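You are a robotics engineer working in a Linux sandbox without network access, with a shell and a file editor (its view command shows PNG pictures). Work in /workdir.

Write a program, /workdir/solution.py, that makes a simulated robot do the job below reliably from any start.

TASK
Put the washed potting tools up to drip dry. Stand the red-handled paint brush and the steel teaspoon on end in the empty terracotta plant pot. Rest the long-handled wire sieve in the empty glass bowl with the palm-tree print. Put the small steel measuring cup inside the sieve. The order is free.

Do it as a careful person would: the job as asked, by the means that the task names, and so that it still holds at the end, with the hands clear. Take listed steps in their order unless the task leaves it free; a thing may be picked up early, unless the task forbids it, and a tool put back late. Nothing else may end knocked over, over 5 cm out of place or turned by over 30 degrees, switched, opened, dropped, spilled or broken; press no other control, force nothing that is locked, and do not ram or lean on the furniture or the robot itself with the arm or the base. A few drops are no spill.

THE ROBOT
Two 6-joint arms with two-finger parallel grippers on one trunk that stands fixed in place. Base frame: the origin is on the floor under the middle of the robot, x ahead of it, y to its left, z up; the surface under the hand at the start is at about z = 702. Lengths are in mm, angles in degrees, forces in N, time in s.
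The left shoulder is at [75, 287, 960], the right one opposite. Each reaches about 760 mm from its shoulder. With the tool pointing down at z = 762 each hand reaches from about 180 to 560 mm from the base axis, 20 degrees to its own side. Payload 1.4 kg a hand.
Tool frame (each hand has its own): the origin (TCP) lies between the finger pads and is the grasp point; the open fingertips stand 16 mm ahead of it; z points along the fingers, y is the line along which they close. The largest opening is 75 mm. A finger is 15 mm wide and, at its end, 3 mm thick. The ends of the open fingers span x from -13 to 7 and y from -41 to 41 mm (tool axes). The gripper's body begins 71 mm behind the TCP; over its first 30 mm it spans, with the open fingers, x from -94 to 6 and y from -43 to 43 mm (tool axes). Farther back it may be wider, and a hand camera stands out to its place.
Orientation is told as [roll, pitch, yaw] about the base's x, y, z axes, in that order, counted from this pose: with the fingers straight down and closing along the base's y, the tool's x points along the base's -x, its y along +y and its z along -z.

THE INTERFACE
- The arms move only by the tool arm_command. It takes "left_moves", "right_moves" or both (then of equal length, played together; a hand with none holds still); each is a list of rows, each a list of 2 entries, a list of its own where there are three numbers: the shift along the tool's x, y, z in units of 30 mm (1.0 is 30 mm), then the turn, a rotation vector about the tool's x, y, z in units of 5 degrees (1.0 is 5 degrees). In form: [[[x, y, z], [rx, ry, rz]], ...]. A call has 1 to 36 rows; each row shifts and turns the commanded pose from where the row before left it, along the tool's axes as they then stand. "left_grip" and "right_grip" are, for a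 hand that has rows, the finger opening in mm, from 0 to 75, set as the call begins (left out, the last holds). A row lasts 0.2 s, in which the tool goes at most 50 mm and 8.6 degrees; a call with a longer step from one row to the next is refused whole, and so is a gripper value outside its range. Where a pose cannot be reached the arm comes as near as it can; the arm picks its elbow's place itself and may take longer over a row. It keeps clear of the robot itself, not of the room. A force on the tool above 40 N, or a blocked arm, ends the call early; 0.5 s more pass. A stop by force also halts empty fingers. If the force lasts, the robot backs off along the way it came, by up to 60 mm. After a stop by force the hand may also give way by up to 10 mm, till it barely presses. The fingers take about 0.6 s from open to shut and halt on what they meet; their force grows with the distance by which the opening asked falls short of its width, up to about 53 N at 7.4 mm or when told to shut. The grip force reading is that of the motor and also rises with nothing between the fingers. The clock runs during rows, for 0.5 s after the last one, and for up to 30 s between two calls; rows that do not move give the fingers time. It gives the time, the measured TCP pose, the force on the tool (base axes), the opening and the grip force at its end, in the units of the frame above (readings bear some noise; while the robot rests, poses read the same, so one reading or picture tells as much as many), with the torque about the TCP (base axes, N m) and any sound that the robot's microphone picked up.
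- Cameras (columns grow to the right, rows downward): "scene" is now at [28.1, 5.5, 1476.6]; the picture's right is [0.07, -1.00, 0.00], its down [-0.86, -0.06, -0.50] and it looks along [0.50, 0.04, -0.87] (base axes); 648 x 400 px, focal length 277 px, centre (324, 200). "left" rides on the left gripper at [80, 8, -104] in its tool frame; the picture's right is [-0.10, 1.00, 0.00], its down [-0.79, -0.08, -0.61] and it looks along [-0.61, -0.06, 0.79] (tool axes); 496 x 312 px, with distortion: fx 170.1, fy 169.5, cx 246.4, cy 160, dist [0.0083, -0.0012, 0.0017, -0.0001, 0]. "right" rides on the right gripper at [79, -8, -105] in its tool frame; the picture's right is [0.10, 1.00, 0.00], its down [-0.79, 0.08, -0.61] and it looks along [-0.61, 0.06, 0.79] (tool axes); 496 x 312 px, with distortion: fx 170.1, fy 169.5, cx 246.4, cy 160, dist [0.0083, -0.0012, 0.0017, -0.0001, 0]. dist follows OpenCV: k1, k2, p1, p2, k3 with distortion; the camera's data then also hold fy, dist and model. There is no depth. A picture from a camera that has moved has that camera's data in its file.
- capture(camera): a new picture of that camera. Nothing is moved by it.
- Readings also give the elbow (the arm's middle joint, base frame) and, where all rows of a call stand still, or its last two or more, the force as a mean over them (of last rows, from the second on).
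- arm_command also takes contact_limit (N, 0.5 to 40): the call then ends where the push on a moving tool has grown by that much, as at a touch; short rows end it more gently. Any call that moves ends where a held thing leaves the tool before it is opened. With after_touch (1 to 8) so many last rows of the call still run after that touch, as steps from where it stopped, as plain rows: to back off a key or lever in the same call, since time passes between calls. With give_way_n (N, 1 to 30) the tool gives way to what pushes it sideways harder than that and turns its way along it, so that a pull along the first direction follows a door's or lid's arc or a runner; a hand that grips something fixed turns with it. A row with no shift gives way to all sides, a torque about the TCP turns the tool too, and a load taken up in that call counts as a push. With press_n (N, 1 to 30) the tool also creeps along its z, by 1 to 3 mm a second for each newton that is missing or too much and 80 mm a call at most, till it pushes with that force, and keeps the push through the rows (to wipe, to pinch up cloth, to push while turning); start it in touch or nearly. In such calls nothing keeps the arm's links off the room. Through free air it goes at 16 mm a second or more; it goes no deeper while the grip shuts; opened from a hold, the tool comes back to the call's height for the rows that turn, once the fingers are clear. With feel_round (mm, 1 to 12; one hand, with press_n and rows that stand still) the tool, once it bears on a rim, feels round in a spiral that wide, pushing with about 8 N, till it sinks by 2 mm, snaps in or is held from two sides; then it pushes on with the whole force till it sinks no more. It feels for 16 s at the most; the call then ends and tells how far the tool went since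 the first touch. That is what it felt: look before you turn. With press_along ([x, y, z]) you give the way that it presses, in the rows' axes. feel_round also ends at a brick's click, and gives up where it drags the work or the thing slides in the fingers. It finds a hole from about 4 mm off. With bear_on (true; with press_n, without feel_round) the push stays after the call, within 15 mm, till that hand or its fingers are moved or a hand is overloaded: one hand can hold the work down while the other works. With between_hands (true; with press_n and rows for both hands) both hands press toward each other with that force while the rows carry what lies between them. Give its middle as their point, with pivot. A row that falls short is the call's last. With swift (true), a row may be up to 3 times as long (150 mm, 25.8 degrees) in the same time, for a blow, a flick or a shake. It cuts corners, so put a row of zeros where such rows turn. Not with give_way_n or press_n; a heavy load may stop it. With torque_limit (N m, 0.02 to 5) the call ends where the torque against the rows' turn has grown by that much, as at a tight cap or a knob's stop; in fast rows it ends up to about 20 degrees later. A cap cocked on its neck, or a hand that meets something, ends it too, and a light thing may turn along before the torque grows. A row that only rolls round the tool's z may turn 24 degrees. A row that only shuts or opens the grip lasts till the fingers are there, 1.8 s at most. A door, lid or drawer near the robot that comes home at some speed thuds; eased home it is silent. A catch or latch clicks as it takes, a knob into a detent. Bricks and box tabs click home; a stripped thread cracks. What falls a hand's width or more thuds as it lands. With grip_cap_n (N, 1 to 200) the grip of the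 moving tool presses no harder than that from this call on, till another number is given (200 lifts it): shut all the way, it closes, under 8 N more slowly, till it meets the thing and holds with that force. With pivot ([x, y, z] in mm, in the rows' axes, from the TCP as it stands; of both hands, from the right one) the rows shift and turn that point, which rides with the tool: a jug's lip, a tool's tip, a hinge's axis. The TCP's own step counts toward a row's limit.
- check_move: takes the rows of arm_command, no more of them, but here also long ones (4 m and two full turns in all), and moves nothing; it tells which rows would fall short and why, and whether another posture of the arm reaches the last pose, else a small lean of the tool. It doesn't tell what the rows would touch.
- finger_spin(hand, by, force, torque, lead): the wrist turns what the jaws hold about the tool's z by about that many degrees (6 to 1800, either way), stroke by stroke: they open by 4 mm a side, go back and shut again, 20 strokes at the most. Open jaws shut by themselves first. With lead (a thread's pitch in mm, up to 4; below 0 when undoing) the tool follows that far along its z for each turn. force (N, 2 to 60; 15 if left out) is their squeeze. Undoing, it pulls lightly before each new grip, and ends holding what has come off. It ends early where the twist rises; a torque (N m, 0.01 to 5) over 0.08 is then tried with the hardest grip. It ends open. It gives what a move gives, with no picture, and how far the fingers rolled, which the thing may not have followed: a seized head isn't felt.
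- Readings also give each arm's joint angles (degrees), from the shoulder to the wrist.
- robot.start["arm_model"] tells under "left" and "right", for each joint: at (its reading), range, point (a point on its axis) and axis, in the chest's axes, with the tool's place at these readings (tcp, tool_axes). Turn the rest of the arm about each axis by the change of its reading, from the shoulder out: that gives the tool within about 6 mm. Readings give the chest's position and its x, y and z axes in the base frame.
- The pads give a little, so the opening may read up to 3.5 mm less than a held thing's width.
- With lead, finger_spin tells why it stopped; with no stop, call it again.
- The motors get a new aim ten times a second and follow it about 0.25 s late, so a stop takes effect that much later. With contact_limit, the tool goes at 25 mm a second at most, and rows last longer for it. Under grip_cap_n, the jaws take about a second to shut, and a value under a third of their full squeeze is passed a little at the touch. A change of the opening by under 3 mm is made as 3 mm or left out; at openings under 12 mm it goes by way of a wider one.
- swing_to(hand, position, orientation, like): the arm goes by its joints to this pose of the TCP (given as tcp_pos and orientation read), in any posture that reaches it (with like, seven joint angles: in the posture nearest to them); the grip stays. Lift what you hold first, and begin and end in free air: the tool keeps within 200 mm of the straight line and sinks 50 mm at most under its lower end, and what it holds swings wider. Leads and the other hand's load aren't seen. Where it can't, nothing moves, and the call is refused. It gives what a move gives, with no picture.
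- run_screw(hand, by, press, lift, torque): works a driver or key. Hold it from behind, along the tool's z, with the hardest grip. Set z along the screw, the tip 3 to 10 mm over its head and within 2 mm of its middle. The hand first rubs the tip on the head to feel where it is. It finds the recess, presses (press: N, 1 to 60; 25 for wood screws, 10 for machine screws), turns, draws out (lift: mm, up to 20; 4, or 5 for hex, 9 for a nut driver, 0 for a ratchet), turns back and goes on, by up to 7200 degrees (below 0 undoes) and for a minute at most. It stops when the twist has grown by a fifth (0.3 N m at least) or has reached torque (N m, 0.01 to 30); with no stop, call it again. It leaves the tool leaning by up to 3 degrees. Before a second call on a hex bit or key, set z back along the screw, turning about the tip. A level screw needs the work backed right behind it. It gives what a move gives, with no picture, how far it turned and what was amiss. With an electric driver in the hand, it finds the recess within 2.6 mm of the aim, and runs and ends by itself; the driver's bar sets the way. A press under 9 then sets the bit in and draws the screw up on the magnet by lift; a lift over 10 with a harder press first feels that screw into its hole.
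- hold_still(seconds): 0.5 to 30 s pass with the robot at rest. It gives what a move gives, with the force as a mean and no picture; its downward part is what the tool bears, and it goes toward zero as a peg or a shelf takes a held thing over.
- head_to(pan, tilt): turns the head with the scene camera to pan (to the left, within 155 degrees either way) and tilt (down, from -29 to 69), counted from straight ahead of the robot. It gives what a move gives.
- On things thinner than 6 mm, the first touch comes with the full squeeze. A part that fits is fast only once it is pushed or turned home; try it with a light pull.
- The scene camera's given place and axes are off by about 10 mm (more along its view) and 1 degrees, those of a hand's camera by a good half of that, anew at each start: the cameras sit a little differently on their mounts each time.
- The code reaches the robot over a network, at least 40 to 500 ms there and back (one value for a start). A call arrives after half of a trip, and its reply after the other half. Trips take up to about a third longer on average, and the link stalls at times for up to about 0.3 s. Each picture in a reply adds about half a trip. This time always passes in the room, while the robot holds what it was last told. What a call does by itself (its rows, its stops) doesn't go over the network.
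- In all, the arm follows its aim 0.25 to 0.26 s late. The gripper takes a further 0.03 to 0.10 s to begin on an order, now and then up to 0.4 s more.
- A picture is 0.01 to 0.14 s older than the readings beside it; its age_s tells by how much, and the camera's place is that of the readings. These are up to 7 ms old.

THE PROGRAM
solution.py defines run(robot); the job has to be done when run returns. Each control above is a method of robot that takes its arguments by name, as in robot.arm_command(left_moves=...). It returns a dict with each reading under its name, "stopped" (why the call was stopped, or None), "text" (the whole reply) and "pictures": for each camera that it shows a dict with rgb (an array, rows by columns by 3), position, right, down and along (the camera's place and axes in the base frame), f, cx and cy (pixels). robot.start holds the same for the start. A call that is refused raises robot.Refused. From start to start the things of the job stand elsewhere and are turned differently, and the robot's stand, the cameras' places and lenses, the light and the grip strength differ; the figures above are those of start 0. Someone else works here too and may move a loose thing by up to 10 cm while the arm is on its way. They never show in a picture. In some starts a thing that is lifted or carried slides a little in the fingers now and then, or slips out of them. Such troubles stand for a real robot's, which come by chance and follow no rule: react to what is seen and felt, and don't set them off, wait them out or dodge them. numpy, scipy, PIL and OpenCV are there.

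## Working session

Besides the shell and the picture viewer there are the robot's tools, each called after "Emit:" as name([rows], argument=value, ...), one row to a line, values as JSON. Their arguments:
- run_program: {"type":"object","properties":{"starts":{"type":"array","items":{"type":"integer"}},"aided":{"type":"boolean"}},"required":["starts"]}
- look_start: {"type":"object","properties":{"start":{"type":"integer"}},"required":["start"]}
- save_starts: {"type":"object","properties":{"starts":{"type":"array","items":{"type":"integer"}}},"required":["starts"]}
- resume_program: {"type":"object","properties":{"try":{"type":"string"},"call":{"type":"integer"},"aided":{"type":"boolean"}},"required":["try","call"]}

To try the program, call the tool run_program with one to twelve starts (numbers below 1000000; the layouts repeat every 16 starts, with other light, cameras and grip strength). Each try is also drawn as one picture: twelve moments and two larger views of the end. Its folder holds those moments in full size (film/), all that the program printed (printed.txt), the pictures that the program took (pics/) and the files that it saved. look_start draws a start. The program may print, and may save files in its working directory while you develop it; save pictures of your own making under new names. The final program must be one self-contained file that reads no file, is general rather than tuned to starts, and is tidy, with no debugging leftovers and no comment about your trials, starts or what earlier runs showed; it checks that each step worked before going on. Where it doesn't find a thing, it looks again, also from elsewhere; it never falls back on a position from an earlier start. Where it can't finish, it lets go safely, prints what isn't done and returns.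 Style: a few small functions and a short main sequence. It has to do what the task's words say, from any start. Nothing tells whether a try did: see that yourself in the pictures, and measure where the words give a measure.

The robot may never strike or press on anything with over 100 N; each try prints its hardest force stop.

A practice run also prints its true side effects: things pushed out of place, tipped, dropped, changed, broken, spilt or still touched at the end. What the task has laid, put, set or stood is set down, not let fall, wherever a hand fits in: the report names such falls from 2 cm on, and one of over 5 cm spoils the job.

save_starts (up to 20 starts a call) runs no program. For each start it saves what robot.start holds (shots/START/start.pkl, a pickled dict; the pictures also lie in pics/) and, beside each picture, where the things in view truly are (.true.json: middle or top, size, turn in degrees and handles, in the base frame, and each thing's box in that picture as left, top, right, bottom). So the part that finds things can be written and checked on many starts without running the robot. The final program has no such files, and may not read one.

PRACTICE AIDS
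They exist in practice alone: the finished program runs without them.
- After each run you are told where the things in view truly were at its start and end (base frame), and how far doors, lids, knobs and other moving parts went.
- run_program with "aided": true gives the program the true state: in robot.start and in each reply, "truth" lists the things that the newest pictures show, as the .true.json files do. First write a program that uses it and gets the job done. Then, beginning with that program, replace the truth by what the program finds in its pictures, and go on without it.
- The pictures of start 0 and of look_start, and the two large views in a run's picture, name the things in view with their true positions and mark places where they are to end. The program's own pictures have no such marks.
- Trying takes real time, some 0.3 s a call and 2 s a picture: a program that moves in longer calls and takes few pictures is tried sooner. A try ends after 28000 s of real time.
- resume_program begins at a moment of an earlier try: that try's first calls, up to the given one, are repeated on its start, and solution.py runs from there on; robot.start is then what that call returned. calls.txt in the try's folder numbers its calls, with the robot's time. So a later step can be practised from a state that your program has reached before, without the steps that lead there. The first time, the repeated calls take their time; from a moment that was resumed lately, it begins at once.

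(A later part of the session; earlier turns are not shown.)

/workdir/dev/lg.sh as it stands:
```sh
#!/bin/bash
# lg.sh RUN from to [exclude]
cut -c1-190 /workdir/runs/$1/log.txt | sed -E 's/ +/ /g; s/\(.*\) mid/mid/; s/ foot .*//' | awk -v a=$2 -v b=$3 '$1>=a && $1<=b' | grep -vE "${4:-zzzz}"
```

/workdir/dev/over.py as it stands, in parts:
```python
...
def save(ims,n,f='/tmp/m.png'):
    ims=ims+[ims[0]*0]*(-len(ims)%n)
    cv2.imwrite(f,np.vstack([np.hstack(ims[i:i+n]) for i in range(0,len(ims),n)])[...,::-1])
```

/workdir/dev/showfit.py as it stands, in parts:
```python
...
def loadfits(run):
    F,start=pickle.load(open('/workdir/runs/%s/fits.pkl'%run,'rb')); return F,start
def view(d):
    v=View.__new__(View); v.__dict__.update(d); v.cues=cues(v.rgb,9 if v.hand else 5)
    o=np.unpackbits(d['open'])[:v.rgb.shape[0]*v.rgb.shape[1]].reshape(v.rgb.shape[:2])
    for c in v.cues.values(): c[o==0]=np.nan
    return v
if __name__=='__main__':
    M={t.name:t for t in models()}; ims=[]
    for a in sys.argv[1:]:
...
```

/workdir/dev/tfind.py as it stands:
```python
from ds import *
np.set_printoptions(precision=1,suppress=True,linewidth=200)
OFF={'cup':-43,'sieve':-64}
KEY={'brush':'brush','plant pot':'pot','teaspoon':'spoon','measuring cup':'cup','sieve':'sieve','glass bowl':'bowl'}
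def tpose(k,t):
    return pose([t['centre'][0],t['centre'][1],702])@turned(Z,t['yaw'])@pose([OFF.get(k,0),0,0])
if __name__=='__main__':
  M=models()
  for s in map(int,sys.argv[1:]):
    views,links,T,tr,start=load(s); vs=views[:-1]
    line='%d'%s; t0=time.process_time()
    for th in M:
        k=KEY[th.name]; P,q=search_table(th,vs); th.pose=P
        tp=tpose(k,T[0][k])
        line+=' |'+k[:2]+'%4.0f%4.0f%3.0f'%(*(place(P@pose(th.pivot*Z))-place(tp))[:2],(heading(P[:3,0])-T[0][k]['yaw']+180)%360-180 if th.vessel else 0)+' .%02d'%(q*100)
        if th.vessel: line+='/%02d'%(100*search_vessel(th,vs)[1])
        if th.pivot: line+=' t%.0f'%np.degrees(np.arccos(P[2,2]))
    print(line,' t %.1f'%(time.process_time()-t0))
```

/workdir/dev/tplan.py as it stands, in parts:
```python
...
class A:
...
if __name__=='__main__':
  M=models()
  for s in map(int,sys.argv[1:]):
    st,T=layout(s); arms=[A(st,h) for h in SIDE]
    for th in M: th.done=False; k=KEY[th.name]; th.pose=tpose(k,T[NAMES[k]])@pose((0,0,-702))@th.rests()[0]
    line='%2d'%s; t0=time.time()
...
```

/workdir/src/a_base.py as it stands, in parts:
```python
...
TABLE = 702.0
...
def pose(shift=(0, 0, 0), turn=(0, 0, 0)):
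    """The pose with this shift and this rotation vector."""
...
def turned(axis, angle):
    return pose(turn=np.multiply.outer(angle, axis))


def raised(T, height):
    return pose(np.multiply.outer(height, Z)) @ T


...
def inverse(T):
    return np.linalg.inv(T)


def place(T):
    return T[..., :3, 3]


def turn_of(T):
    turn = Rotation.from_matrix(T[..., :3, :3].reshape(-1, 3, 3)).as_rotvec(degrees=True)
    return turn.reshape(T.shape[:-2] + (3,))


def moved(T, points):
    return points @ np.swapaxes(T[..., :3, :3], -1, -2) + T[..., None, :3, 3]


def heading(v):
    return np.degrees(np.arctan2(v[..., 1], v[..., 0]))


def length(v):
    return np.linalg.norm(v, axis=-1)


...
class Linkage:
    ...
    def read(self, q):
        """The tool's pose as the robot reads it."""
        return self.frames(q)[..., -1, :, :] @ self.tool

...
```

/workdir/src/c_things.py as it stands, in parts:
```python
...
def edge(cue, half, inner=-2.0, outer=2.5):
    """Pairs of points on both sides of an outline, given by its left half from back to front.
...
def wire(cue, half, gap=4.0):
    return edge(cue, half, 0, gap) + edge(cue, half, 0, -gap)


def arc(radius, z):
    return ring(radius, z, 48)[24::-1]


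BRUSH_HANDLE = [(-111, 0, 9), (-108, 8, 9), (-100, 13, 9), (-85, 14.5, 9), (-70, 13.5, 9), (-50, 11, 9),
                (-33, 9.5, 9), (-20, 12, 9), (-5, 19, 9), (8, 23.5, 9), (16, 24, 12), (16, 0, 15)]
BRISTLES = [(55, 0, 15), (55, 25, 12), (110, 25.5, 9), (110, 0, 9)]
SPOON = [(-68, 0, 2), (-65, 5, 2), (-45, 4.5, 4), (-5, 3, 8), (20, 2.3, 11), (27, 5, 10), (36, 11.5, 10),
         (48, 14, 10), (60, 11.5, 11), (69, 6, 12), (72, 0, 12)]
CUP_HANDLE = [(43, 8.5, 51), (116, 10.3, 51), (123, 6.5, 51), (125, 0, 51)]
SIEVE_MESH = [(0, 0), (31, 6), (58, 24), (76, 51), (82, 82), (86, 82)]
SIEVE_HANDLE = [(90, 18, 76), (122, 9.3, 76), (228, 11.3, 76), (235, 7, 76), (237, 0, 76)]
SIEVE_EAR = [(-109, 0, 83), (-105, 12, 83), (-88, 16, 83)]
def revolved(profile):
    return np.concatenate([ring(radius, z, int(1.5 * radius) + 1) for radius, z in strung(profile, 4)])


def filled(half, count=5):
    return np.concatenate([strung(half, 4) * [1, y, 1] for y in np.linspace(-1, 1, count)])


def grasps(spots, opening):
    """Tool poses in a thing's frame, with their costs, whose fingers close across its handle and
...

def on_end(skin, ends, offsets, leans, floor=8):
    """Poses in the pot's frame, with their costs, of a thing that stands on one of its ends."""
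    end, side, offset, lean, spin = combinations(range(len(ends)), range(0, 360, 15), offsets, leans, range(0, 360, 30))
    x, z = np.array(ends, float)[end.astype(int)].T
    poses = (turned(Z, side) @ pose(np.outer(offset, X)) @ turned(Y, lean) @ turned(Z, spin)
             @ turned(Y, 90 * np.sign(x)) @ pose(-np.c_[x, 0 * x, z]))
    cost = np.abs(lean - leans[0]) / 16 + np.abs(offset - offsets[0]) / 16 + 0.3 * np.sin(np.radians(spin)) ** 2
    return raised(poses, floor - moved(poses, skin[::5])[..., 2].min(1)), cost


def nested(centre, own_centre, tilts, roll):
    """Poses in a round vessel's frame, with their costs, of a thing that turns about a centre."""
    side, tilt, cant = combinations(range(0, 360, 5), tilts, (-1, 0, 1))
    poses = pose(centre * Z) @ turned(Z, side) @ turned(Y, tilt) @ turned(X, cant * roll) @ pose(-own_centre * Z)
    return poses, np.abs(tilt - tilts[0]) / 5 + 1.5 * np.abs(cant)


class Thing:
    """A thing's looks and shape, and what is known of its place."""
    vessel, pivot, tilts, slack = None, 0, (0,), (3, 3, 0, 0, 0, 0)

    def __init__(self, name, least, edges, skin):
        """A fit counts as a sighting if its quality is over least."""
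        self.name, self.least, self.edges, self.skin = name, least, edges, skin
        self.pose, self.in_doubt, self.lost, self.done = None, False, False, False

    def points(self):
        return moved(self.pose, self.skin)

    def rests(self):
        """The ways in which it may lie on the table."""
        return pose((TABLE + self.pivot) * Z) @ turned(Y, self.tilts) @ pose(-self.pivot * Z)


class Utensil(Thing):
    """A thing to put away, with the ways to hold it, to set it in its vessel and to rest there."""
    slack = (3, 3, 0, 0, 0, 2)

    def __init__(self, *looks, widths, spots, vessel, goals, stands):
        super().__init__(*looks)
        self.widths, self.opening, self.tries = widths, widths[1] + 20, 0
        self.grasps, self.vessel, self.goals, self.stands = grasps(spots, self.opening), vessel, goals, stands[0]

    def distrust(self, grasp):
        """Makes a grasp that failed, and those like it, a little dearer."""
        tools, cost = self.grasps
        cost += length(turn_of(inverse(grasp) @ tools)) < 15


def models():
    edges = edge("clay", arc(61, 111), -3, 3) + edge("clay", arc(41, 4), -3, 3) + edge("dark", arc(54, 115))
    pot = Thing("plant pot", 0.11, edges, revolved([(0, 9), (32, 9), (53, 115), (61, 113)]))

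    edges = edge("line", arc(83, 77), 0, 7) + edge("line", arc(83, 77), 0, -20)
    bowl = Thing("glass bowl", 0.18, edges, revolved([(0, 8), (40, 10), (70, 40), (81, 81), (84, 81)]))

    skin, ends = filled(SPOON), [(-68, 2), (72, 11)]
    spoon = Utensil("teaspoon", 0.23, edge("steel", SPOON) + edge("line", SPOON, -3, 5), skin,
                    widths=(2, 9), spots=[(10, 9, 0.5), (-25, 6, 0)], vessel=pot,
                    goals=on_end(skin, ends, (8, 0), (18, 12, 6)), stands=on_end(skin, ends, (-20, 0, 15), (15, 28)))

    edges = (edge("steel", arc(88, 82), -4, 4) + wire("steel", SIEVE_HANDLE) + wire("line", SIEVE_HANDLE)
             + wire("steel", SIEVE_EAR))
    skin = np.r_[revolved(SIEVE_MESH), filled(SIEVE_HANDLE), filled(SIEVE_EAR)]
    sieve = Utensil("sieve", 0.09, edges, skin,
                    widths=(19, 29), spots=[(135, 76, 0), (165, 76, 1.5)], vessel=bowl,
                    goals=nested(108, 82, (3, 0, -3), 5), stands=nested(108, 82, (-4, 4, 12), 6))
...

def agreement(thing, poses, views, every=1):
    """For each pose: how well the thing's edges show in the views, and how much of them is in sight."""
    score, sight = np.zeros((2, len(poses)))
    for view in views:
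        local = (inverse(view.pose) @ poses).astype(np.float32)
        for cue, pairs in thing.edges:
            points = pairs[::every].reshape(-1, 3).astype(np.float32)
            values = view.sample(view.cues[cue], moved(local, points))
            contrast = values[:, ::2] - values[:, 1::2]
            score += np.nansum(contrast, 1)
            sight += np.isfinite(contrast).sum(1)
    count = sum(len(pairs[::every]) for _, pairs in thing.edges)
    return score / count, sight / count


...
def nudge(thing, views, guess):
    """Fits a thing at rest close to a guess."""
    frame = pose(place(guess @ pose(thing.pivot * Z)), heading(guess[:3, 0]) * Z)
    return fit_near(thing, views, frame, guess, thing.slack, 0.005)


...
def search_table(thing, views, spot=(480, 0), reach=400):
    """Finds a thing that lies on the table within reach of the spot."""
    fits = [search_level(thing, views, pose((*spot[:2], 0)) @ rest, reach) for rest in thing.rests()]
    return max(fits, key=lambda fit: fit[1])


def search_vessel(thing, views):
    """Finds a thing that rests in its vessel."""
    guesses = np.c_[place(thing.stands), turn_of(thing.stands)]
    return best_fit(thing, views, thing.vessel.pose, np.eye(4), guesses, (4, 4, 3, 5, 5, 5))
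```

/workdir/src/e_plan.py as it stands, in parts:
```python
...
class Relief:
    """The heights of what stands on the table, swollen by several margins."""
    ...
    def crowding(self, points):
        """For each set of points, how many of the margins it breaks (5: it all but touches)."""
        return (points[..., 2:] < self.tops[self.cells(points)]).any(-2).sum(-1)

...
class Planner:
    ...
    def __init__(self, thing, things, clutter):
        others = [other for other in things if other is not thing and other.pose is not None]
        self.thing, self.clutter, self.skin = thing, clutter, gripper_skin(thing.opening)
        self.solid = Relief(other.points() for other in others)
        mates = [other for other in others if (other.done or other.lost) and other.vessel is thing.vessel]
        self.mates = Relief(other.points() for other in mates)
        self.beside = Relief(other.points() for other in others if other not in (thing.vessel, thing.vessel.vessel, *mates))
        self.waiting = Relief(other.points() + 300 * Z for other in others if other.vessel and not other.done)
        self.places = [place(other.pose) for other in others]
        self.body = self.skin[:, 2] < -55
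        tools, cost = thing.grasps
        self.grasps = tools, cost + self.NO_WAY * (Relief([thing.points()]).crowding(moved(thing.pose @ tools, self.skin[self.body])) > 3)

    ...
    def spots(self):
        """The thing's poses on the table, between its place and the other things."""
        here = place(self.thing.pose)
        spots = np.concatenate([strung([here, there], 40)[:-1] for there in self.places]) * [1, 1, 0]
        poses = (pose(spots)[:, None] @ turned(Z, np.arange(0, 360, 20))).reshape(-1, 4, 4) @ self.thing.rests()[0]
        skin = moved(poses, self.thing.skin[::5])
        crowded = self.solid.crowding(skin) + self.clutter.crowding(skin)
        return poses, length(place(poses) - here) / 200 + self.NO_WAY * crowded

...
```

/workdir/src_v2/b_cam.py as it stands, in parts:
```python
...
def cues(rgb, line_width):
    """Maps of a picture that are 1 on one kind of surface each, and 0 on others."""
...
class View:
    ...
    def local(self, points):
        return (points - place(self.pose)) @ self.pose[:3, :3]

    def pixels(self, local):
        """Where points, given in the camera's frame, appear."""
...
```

View /tmp/m1.png

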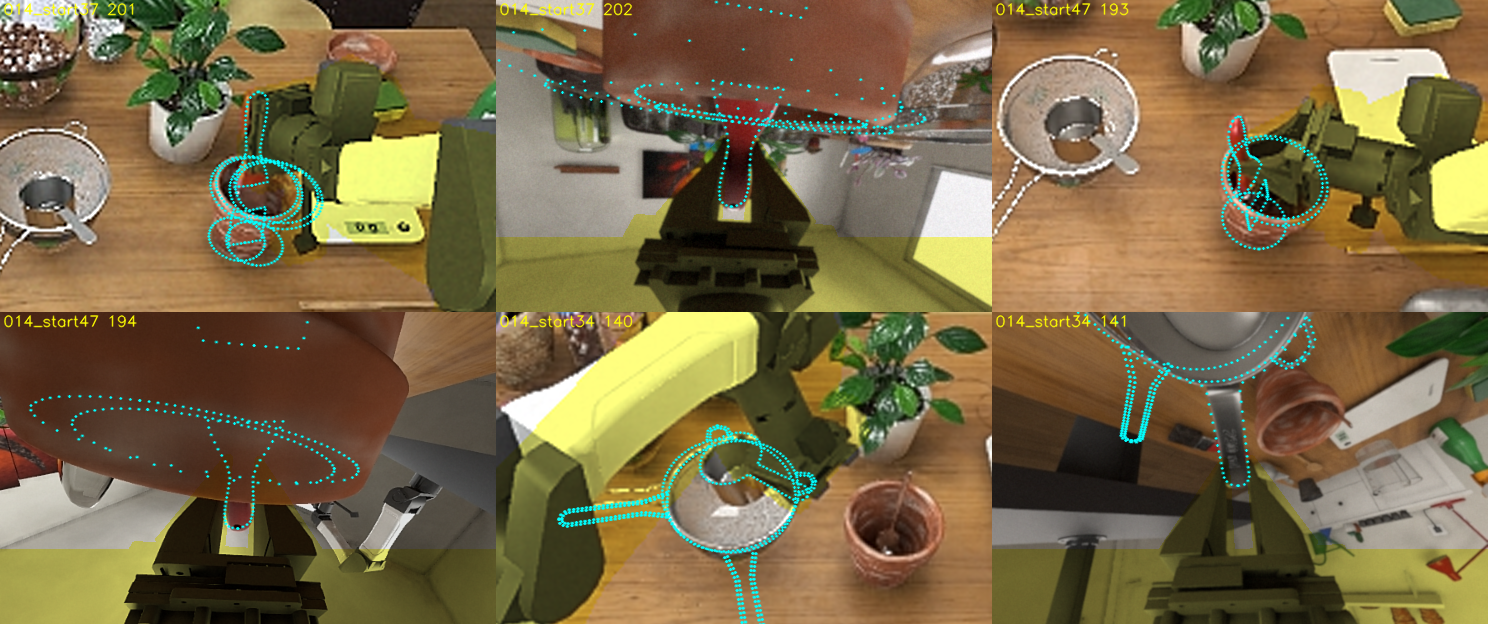

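```bash
cd /workdir && python - <<'E'
def sub(f,a,b):
    s=open(f).read(); assert s.count(a)==1,(f,a,s.count(a)); open(f,'w').write(s.replace(a,b))
sub('src/c_things.py','thing.slack, 0.005)','thing.slack, 0.012)')
sub('src/c_things.py','spots=[(10, 9, 0.5), (-25, 6, 0)]','spots=[(-25, 6, 0), (10, 9, 3)]')
E
dev/lg.sh 014_start46 115 200 'lag|level|shift|hold ch' | cut -c1-160 | head -40; cat > /tmp/c.py <<'E'
import sys; sys.path.insert(0,'/workdir/dev')
from showfit import *
F,start=loadfits('014_start46')
f=[f for f in F if f[0]=='table' and f[1]=='measuring cup'][-1]
t=f[5]['measuring cup']; print(t)
ims=[]
for d in f[3]:
    v=view(d); c=np.array(v.pixels(v.local(np.array([t['centre']],float))))[:,0]; dist=length(v.local(np.array([t['centre']],float))[0])
    if not(0<c[0]<v.rgb.shape[1] and 0<c[1]<v.rgb.shape[0]*.8): continue
    k=dist/v.focal[0]*1.2; A=np.array([[k,0,150-k*c[0]],[0,k,150-k*c[1]]])
    ims.append(np.vstack([cv2.warpAffine(v.rgb,A,(300,300),flags=cv2.INTER_CUBIC),cv2.warpAffine(np.uint8(np.nan_to_num(np.dstack([v.cues['steel'],v.cues['line'],v.cues['dark']]))*255),A,(300,300))]))
print(len(ims)); cv2.imwrite('/tmp/m.png',np.hstack(ims[:6])[...,::-1])
E
python /tmp/c.py
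```

```text
115 280.3 grip 0 -> 19.1 50.9 F [-2.1 2. 1.2] w19.1 in tool [64.1 -3.7 27.8]
117 280.3 nudge measuring cup q0.56 mid [327.7 56.4 728. ] yaw -69 tilt 0 TRUE d[ 0.1 -0.2 0. ] yaw -69.0 tilt 0
120 282.8 hand measuring cup q0.52 mid [326.8 58.9 764.3] yaw -69 tilt 2 TRUE d[ 1.2 0.3 -3.7] yaw -69.0 tilt 1
120 282.8 nudge sieve q0.09 mid [562.4 108.8 768.9] yaw 99 tilt 4 TRUE d[-0.2 -0.7 -8.1] yaw 99.0 tilt 5
121 286.7 !! arm_command stopped in row 10 (left hand): the held thing left the tool; the commanded pose is now the []
122 288.4 grip 43 -> 42.5 0.1 F [-0.9 1.4 0.5] 
125 297.2 !! missing measuring cup 0.00/1.00
133 318.6 table measuring cup q0.11 mid [257.4 25.4 728. ] yaw 95 tilt 0 TRUE d[-41.3 74.8 -7. ] yaw -51.0 tilt 85
162 395.4 table measuring cup q0.09 mid [262.8 28.3 728. ] yaw 93 tilt 0 TRUE d[-35.8 77.7 -7. ] yaw -51.0 tilt 85
162 395.4 plan brush right cost 2.3 grasp x-33 tilt 10 cant -0 cam +1 q [ 6. 41. 120. 23. 79. 81.] -> [ 13. 35. 108. -5. 41. -38.] [507.6 -88.1 818.3]
163 401.4 grip 53 -> 53.0 0.2 F [ 1.8 -1.7 1. ] 
166 406.1 nudge brush q0.51 mid [ 354.8 -166.2 710.5] yaw 102 tilt 0 TRUE d[-1.9 -0.8 0.5] yaw 102.0 tilt 0
170 412.3 lowered [-3.7 0. 2.4] [0.9 0.1 0.4]
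171 414.0 grip 0 -> 23.0 51.3 F [-2.8 -0.5 5.2] w23.0 in tool [30.3 3.4 17.3]
173 414.0 nudge brush q0.42 mid [ 354.7 -166.3 710.5] yaw 101 tilt 0 TRUE d[-2. -1.8 0.5] yaw 102.0 tilt 0
174 416.6 !! moved measuring cup [293.0, -47.0, 735.0] -> [284.0, -35.0, 750.0] tcps [ 208. 474. 1002.] [ 352. -194. 762.]
176 416.6 hand brush q0.47 mid [ 351.9 -167.1 753.9] yaw 101 tilt 2 TRUE d[-1.7 -1.7 0.9] yaw 102.0 tilt 1
176 416.6 nudge plant pot q0.28 mid [ 491.7 -127.2 763.9] yaw -5 tilt 0 TRUE d[-0.9 0.2 4.9] yaw -91.0 tilt 0
177 425.4 !! moved measuring cup [284.0, -36.0, 750.0] -> [301.0, -57.0, 729.0] tcps [ 208. 474. 1002.] [ 417. -149. 926.]
180 432.5 hand brush q0.45 mid [ 503.9 -102. 970.1] yaw -115 tilt 68 TRUE d[1.3 1.4 3.1] yaw -116.0 tilt 70
180 432.5 nudge plant pot q0.32 mid [ 493.1 -126.9 763.9] yaw -5 tilt 0 TRUE d[0.4 0.6 4.9] yaw -91.0 tilt 0
180 432.5 aim True [-0.4 -0.1 -1.1] r[-0. -0. 0.] at [507.9 -87. 818.3] spare 31.7
183 440.5 !! moved teaspoon [491.0, -134.0, 766.0] -> [483.0, -142.0, 768.0] tcps [ 208. 474. 1002.] [502. -93. 857.]
185 442.6 lowered [0.5 0.6 1.3] [-0. -0. -0.1]
187 442.6 hand brush q0.16 mid [508.5 -94.9 821.8] yaw -106 tilt 72 TRUE d[3.9 0.5 2.8] yaw -112.0 tilt 74
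187 442.6 nudge plant pot q0.19 mid [ 492.6 -127.7 763.9] yaw -5 tilt 0 TRUE d[ 0. -0.3 4.9] yaw -91.0 tilt 0
188 445.0 grip 53 -> 52.6 0.1 F [ 0.1 -1.1 1.3] 
191 454.2 !! missing teaspoon 0.10/1.00
191 454.2 !! missing brush 0.01/1.00
199 475.2 table plant pot q0.29 mid [ 493.6 -127.3 763.9] yaw -10 tilt 0 TRUE d[1. 0.2 4.9] yaw -91.0 tilt 0
199 475.2 table teaspoon q0.10 mid [ 552.2 -173.5 709. ] yaw 134 tilt 0 TRUE d[ 63.6 -26.1 -61. ] yaw -50.0 tilt 60
199 475.2 vessel teaspoon q0.23 mid [ 488.9 -143.8 779.6] yaw 84 tilt 100 TRUE d[0.3 3.7 9.6] yaw -50.0 tilt 60
199 475.2 table brush q0.07 mid [534.4 -48.9 710.5] yaw -93 tilt 0 TRUE d[ 29.7 36.5 -101.5] yaw -99.0 tilt 65
199 475.2 vessel brush q0.32 mid [504.8 -86.5 816.2] yaw -102 tilt 64 TRUE d[ 0.2 -1.1 4.2] yaw -99.0 tilt 65
199 475.2 end brush [499.0, -83.0, 812.0] tilt 65 [707.0, 916.0]
199 475.2 end plant pot [487.0, -125.0, 759.0] tilt 0 [702.0, 817.0]
199 475.2 end teaspoon [483.0, -145.0, 770.0] tilt 60 [705.0, 834.0]
199 475.2 end measuring cup [301.0, -57.0, 729.0] tilt 86 [668.0, 790.0]
199 475.2 end sieve [557.0, 112.0, 777.0] tilt 5 [716.0, 837.0]
199 475.2 end glass bowl [570.0, 50.0, 742.0] tilt 0 [702.0, 783.0]
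{'name': 'measuring cup', 'centre': [293.0, -47.0, 735.0], 'size': [165.0, 78.0, 52.0], 'yaw': -51.0, 'tilt': 85, 'foot_top_z': [684.0, 785.0], 'handles': [[306.0, -100.0, 731.0]]}
7
```

View /tmp/m.png

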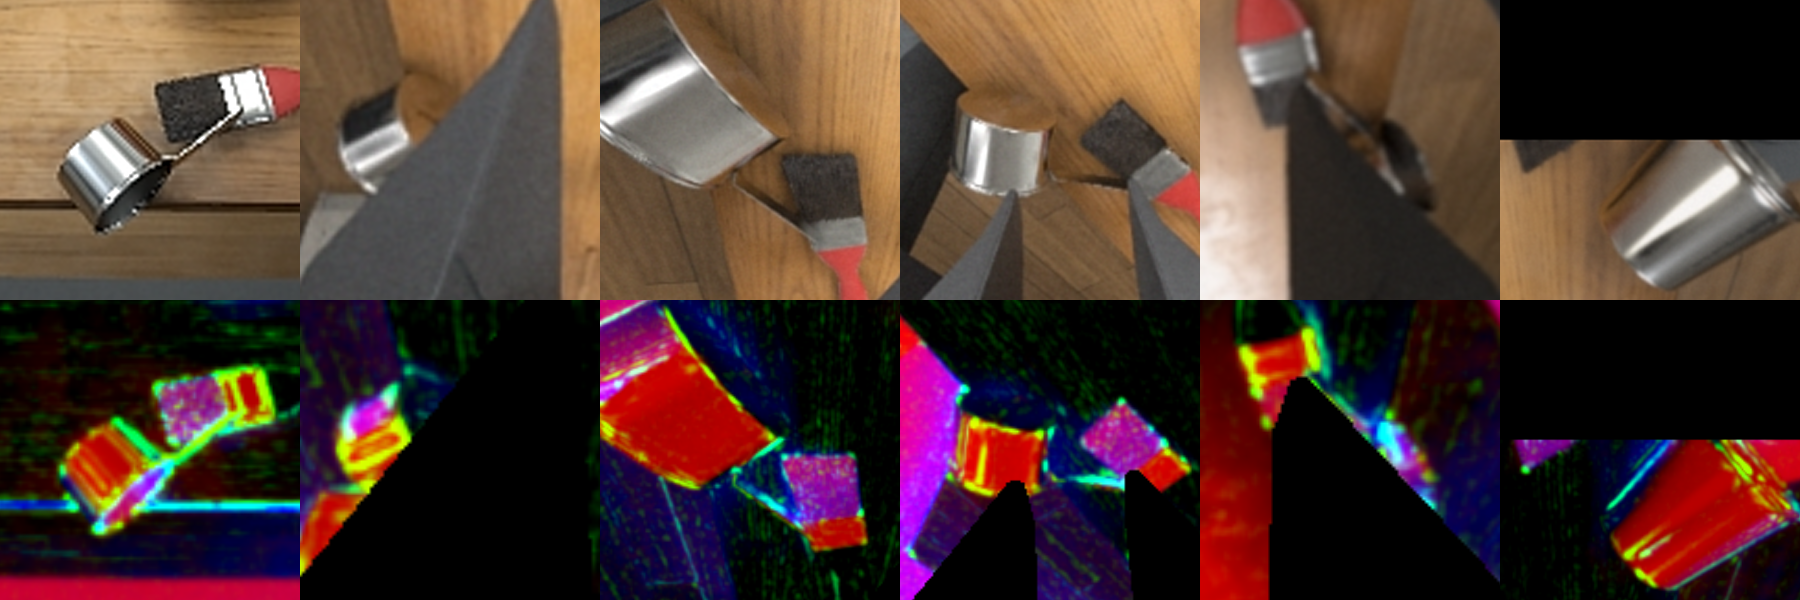

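```bash
cd /workdir && python - <<'E'
def sub(f,a,b):
    s=open(f).read(); assert s.count(a)==1,(f,a,s.count(a)); open(f,'w').write(s.replace(a,b))
f='src/c_things.py'
s=open(f).read()
i,j=s.index('class Thing:'),s.index('def agreement(')
s=s[:i]+'''class Thing:
    """A thing's looks and shape, and what is known of its place."""
    vessel, toppled, pivot, slack = None, False, 0, (3, 3, 0, 0, 0, 0)
    rests = pose([TABLE * Z])  # the ways in which it may lie on the table

    def __init__(self, name, least, edges, skin):
        """A fit counts as a sighting if its quality is over least."""
        self.name, self.least, self.edges, self.skin = name, least, edges, skin
        self.pose, self.in_doubt, self.lost, self.done = None, False, False, False

    def points(self):
        return moved(self.pose, self.skin)


class Utensil(Thing):
    """A thing to put away, with the ways to hold it, to set it in its vessel and to rest there."""
    slack, dip = (3, 3, 0, 0, 0, 2), 0
    laid = pose(TABLE * Z)  # how it is set down on the table

    def __init__(self, *looks, widths, spots, vessel, goals=None, stands=None):
        super().__init__(*looks)
        self.widths, self.opening, self.tries = widths, widths[1] + 20, 0
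        self.grasps, self.vessel, self.goals, self.stands = grasps(spots, self.opening), vessel, goals, stands

    def distrust(self, grasp):
        """Makes a grasp that failed, and those like it, a little dearer."""
        tools, cost = self.grasps
        cost += length(turn_of(inverse(grasp) @ tools)) < 15


def on_its_side(cup, side):
    """The cup as it lies when it has fallen over, with its handle on edge.  Let go with a slight
    lean, it settles on its base again."""
    lying = standing(cup.skin, turned(X, 85 * side) @ turned(Z, -14 * side) @ pose(-51 * Z), 0)
    arch = np.radians(np.linspace(0, 65, 6))
    back, front = (np.c_[0 * arch + x, radius * np.sin(arch), 38 + radius * np.cos(arch)] for x, radius in ((-51, 35), (0, 39)))
    (_, body), = edge("steel", np.r_[back, front[::-1]], -4, 6)
    edges = [("steel", moved(turned(Z, -90 * side), body))] + wire("line", [(48, 0, 36), (120, 0, 19)], 5)
    form = Utensil(cup.name, 0.25, edges, moved(lying, cup.skin), widths=(-2, 8), spots=[(95, 16, 0)], vessel=cup.vessel)
    form.toppled, form.laid = True, standing(cup.skin, turned(X, 20 * side), TABLE + 2) @ inverse(lying)
    return form


def models():
    edges = edge("clay", arc(61, 111), -3, 3) + edge("clay", arc(41, 4), -3, 3) + edge("dark", arc(54, 115))
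    pot = Thing("plant pot", 0.11, edges, revolved([(0, 9), (32, 9), (53, 115), (61, 113)]))

    edges = edge("line", arc(83, 77), 0, 7) + edge("line", arc(83, 77), 0, -20)
    bowl = Thing("glass bowl", 0.18, edges, revolved([(0, 8), (40, 10), (70, 40), (81, 81), (84, 81)]))

    skin, ends = filled(SPOON), [(-68, 2), (72, 11)]
    spoon = Utensil("teaspoon", 0.23, edge("steel", SPOON) + edge("line", SPOON, -3, 5), skin,
                    widths=(2, 9), spots=[(-25, 6, 0), (10, 9, 3)], vessel=pot,
                    goals=on_end(skin, ends, (8, 0), (18, 12, 6)), stands=on_end(skin, ends, (-20, 0, 15), (15, 28)))
    spoon.dip = 4  # it is so thin that the fingertips should touch the table

    edges = (edge("steel", arc(88, 82), -4, 4) + wire("steel", SIEVE_HANDLE) + wire("line", SIEVE_HANDLE)
             + wire("steel", SIEVE_EAR))
    skin = np.r_[revolved(SIEVE_MESH), filled(SIEVE_HANDLE), filled(SIEVE_EAR)]
    sieve = Utensil("sieve", 0.09, edges, skin,
                    widths=(19, 29), spots=[(135, 76, 0), (165, 76, 1.5)], vessel=bowl,
                    goals=nested(108, 82, (3, 0, -3), 5), stands=nested(108, 82, (-4, 4, 12), 6))
    sieve.pivot, sieve.slack = 81, (3, 3, 0, 3, 3, 2)  # it rocks on its round bottom
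    sieve.rests = pose((TABLE + 81) * Z) @ turned(Y, (5, 19)) @ pose(-81 * Z)
    sieve.laid = sieve.rests[0]

    edges = edge("steel", arc(40, 51)[:-2]) + edge("steel", CUP_HANDLE)
    skin = np.r_[revolved([(0, 1), (34, 1), (40, 51)]), filled(CUP_HANDLE)]
    cup = Utensil("measuring cup", 0.2, edges, skin,
                  widths=(16, 23), spots=[(108, 51, 0)], vessel=sieve,
                  goals=nested(82, 68, (-16, -20), 10), stands=nested(80, 68, (-14, -22, -30), 12))

    skin = np.concatenate([filled(BRUSH_HANDLE[:-1] + BRISTLES[1:3], 11) * [1, 1, 0] + z * Z for z in (1, 16)])
    brush = Utensil("brush", 0.22, edge("red", BRUSH_HANDLE) + edge("dark", BRISTLES), skin,
                    widths=(17, 33), spots=[(-35, 9, 0), (-75, 9, 0.5)], vessel=pot,
                    goals=on_end(skin, [(110, 9)], (0, -7, 7), (18, 12, 6), floor=12),
                    stands=on_end(skin, [(110, 9), (-111, 9)], (-15, 5), (18, 30)))
    return [pot, bowl, spoon, sieve, cup, on_its_side(cup, 1), on_its_side(cup, -1), brush]


'''+s[j:]
open(f,'w').write(s)
sub(f,'''def on_end(skin,''','''def standing(skin, poses, floor):
    """The poses, raised or lowered till the skin touches the floor."""
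    return raised(poses, floor - moved(poses, skin[::5])[..., 2].min(-1))


def on_end(skin,''')
sub(f,'return raised(poses, floor - moved(poses, skin[::5])[..., 2].min(1)), cost','return standing(skin, poses, floor), cost')
sub(f,'for rest in thing.rests()]','for rest in thing.rests]')
sub(f,'guesses = np.c_[place(thing.stands), turn_of(thing.stands)]','guesses = np.c_[place(thing.stands[0]), turn_of(thing.stands[0])]')
f='src/e_plan.py'
sub(f,'@ self.thing.rests()[0]','@ self.thing.laid')
sub(f,'''[other for other in things if other is not thing and other.pose is not None]''','''[other for other in things if other is not thing]''')
sub(f,'''        self.grasps = tools, cost + self.NO_WAY * (Relief([thing.points()]).crowding(moved(thing.pose @ tools, self.skin[self.body])) > 3)''',
'''        behind_tips = moved(thing.pose @ tools, self.skin[self.skin[:, 2] < -15])
        self.grasps = tools, cost + self.NO_WAY * (Relief([thing.points()]).crowding(behind_tips) > 3)''')
E
sed -i 's/th.rests()\[0\]/th.rests[0]/; s/M=models()/M=[m for m in models() if not m.toppled]/' dev/tplan.py dev/tfind.py; sed -i 's/for t in models()}/for t in models() if not t.toppled}/' dev/showfit.py
cat > dev/ttop.py <<'E'
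from showfit import *
from over import save
M=models(); forms=[m for m in M if m.toppled]; ims=[]
for a in sys.argv[1:]:
    run,which=a.split(':'); F,start=loadfits(run); seen=set()
    for f in F:
        key=tuple(d['n'] for d in f[3])
        if f[0]!='table' or key in seen or (which!='all' and max(key) not in map(int,which.split(','))): continue
        seen.add(key); vs=[view(d) for d in f[3]]; t=f[5].get('measuring cup')
        region=(t['centre'],160) if len(vs)<6 and t else ()
        r=[(*search_table(m,vs,*region),m) for m in forms]; P,q,m=max(r,key=lambda r:r[1])
        print(run,max(key),len(vs),'q %.2f %.2f'%(r[0][1],r[1][1]),'handle',moved(P,np.array([[95,0,16.]]))[0],'yaw %.0f'%heading(P[:3,0]),'true',t and (t['handles'],t['yaw'],t['tilt']),'each',' '.join('%.2f/%.1f'%(s[0]/max(n[0],.01),n[0]) for s,n in (agreement(m,P[None],[v]) for v in vs) if n[0]>.3))
        if which!='all':
          for v in vs:
            pts=np.concatenate([p.reshape(-1,3) for _,p in m.edges]); c=np.array(v.pixels(v.local(moved(P,pts)))).T
            if agreement(m,P[None],[v])[1][0]<.4: continue
            lo,hi=c.min(0),c.max(0); k=260/max(hi-lo); mid=(lo+hi)/2; A=np.array([[k,0,150-k*mid[0]],[0,k,150-k*mid[1]]]); im=cv2.warpAffine(v.rgb,A,(300,300),flags=cv2.INTER_CUBIC)
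            for i,(x,y) in enumerate(c@A[:,:2].T+A[:,2]): cv2.circle(im,(int(x*8),int(y*8)),7,(0,255,255) if i%2 else (255,0,0),-1,cv2.LINE_AA,3)
            ims.append(im)
if ims: save(ims[:12],6)
E
cd dev; python ttop.py 014_start46:133,162; python ttop.py 014_start32:all 014_start34:all | cut -c1-100
```

```text
014_start46 133 4 q 0.39 0.25 handle [ 307.8 -102.   718. ] yaw -53 true ([[306.0, -100.0, 731.0]], -51.0, 85) each 0.18/1.0 0.38/0.7 0.44/1.0 0.59/0.9
014_start46 162 13 q 0.27 0.09 handle [ 311.1 -106.   718. ] yaw -52 true ([[306.0, -100.0, 731.0]], -51.0, 85) each 0.16/1.0 0.35/1.0 0.39/0.9 0.30/0.4 0.28/1.0
014_start32 32 13 q 0.17 0.18 handle [283.   40.6 718. ] yaw 63 true ([[291.0, 35.0, 752.0]], 68.0, 
014_start32 71 4 q 0.21 0.23 handle [ 288.1 -202.4  718. ] yaw -111 true ([[324.0, -16.0, 752.0]], 7
014_start32 79 4 q 0.21 0.16 handle [377.5  65.7 718. ] yaw 82 true ([[324.0, -16.0, 752.0]], 78.0, 
014_start32 114 4 q 0.17 0.15 handle [ 289.3 -200.8  718. ] yaw -90 true ([[324.0, -16.0, 752.0]], 7
014_start32 140 4 q 0.18 0.15 handle [ 288.8 -202.5  718. ] yaw -89 true ([[324.0, -16.0, 752.0]], 7
014_start32 176 4 q 0.15 0.21 handle [307.2  -8.4 718. ] yaw 79 true ([[324.0, -16.0, 752.0]], 78.0,
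014_start32 200 4 q 0.26 0.21 handle [ 281.3 -186.6  718. ] yaw -83 true ([[315.0, 3.0, 752.0]], 77.
014_start32 236 4 q 0.18 0.16 handle [522.1 -12.2 718. ] yaw 65 true ([[605.0, -9.0, 815.0]], 26.0, 
014_start32 273 4 q 0.16 0.15 handle [506.4  -0.5 718. ] yaw 92 true ([[605.0, -9.0, 815.0]], 26.0, 
014_start32 281 4 q 0.22 0.18 handle [490.9 192.3 718. ] yaw 101 true ([[605.0, -9.0, 815.0]], 26.0,
014_start32 319 4 q 0.16 0.17 handle [561.3  -2.1 718. ] yaw 27 true ([[605.0, -9.0, 815.0]], 26.0, 
014_start32 327 4 q 0.18 0.17 handle [614.2 -75.5 718. ] yaw 39 true ([[605.0, -9.0, 815.0]], 26.0, 
014_start34 32 13 q 0.20 0.15 handle [261.2   6.2 718. ] yaw -94 true ([[280.0, 9.0, 752.0]], -90.0,
014_start34 71 4 q 0.21 0.21 handle [199.8  -9.6 718. ] yaw 88 true ([[280.0, 9.0, 752.0]], -90.0, 0
014_start34 79 4 q 0.26 0.24 handle [200.3  -8.8 718. ] yaw 82 true ([[280.0, 9.0, 752.0]], -90.0, 0
014_start34 116 4 q 0.42 0.19 handle [195.8 187.9 718. ] yaw 84 true ([[280.0, 9.0, 752.0]], -90.0, 
014_start34 124 4 q 0.26 0.23 handle [200.8   1.7 718. ] yaw 82 true ([[280.0, 9.0, 752.0]], -90.0, 
014_start34 161 4 q 0.17 0.19 handle [530.7 168.3 718. ] yaw 41 true ([[449.0, -12.0, 821.0]], -141.
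014_start34 169 4 q 0.12 0.09 handle [614.9  59.4 718. ] yaw 59 true ([[449.0, -12.0, 821.0]], -141.
014_start34 177 4 q 0.14 0.14 handle [549.7  30.7 718. ] yaw -50 true ([[449.0, -12.0, 821.0]], -141
014_start34 206 13 q 0.30 0.09 handle [ 467.  -456.4  718. ] yaw -86 true ([[449.0, -12.0, 821.0]], 
014_start34 243 4 q 0.13 0.12 handle [551.6 -84.3 718. ] yaw -30 true ([[449.0, -12.0, 821.0]], -141
```

View /tmp/m.png

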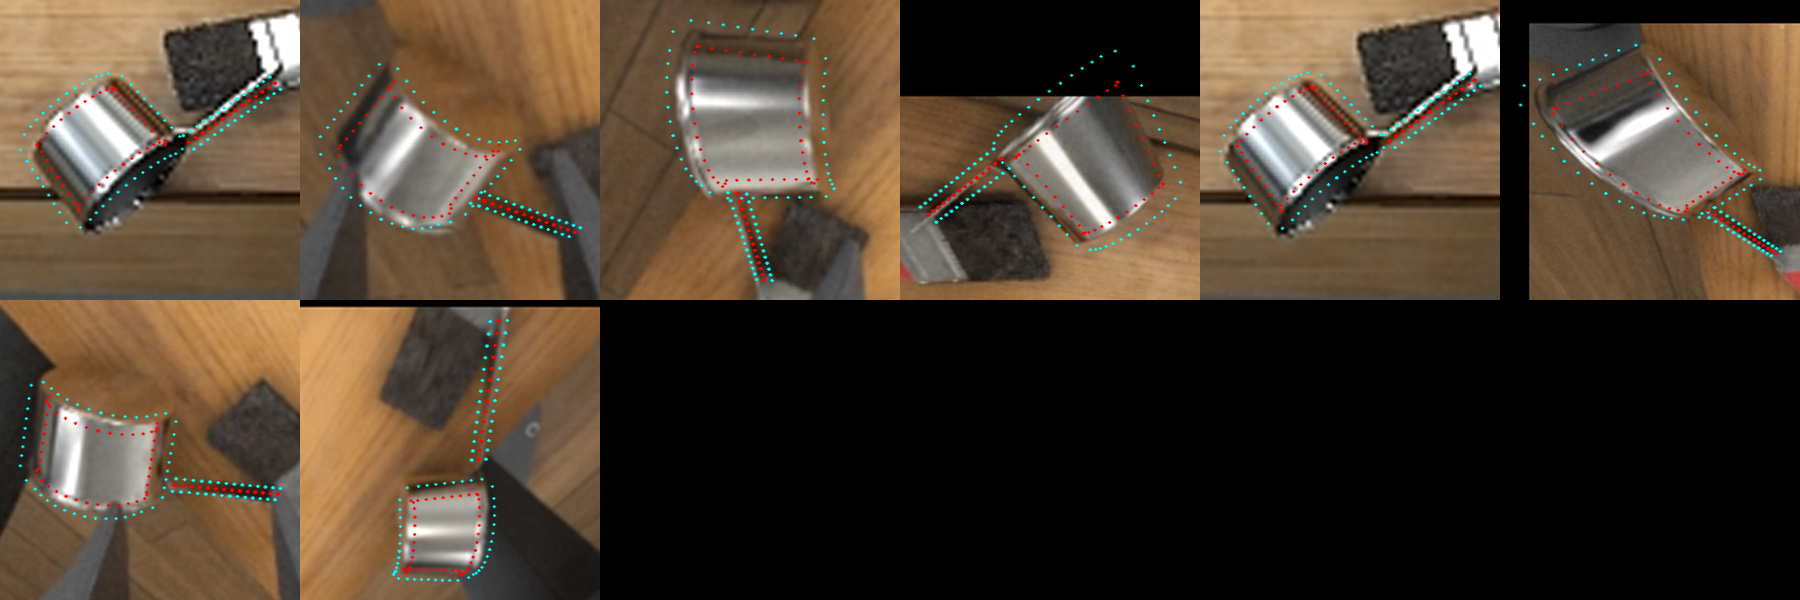

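```bash
cd /workdir; ls; wc -l src/*; cat build.sh
```

```text
__pycache__
build.sh
dev
pics
runs
shots
show_truth.py
solution.py
src
src_v1
src_v2
start0
  154 src/a_base.py
  152 src/b_cam.py
  225 src/c_things.py
  115 src/d_arm.py
  128 src/e_plan.py
  272 src/f_main.py
 1046 total
#!/bin/bash
cd /workdir
if [ "$1" = dev ]; then cat src/[a-f]_*.py dev/hooks.py > solution.py; else cat src/[a-f]_*.py > solution.py; fi
python -m py_compile solution.py && wc -l solution.py
```

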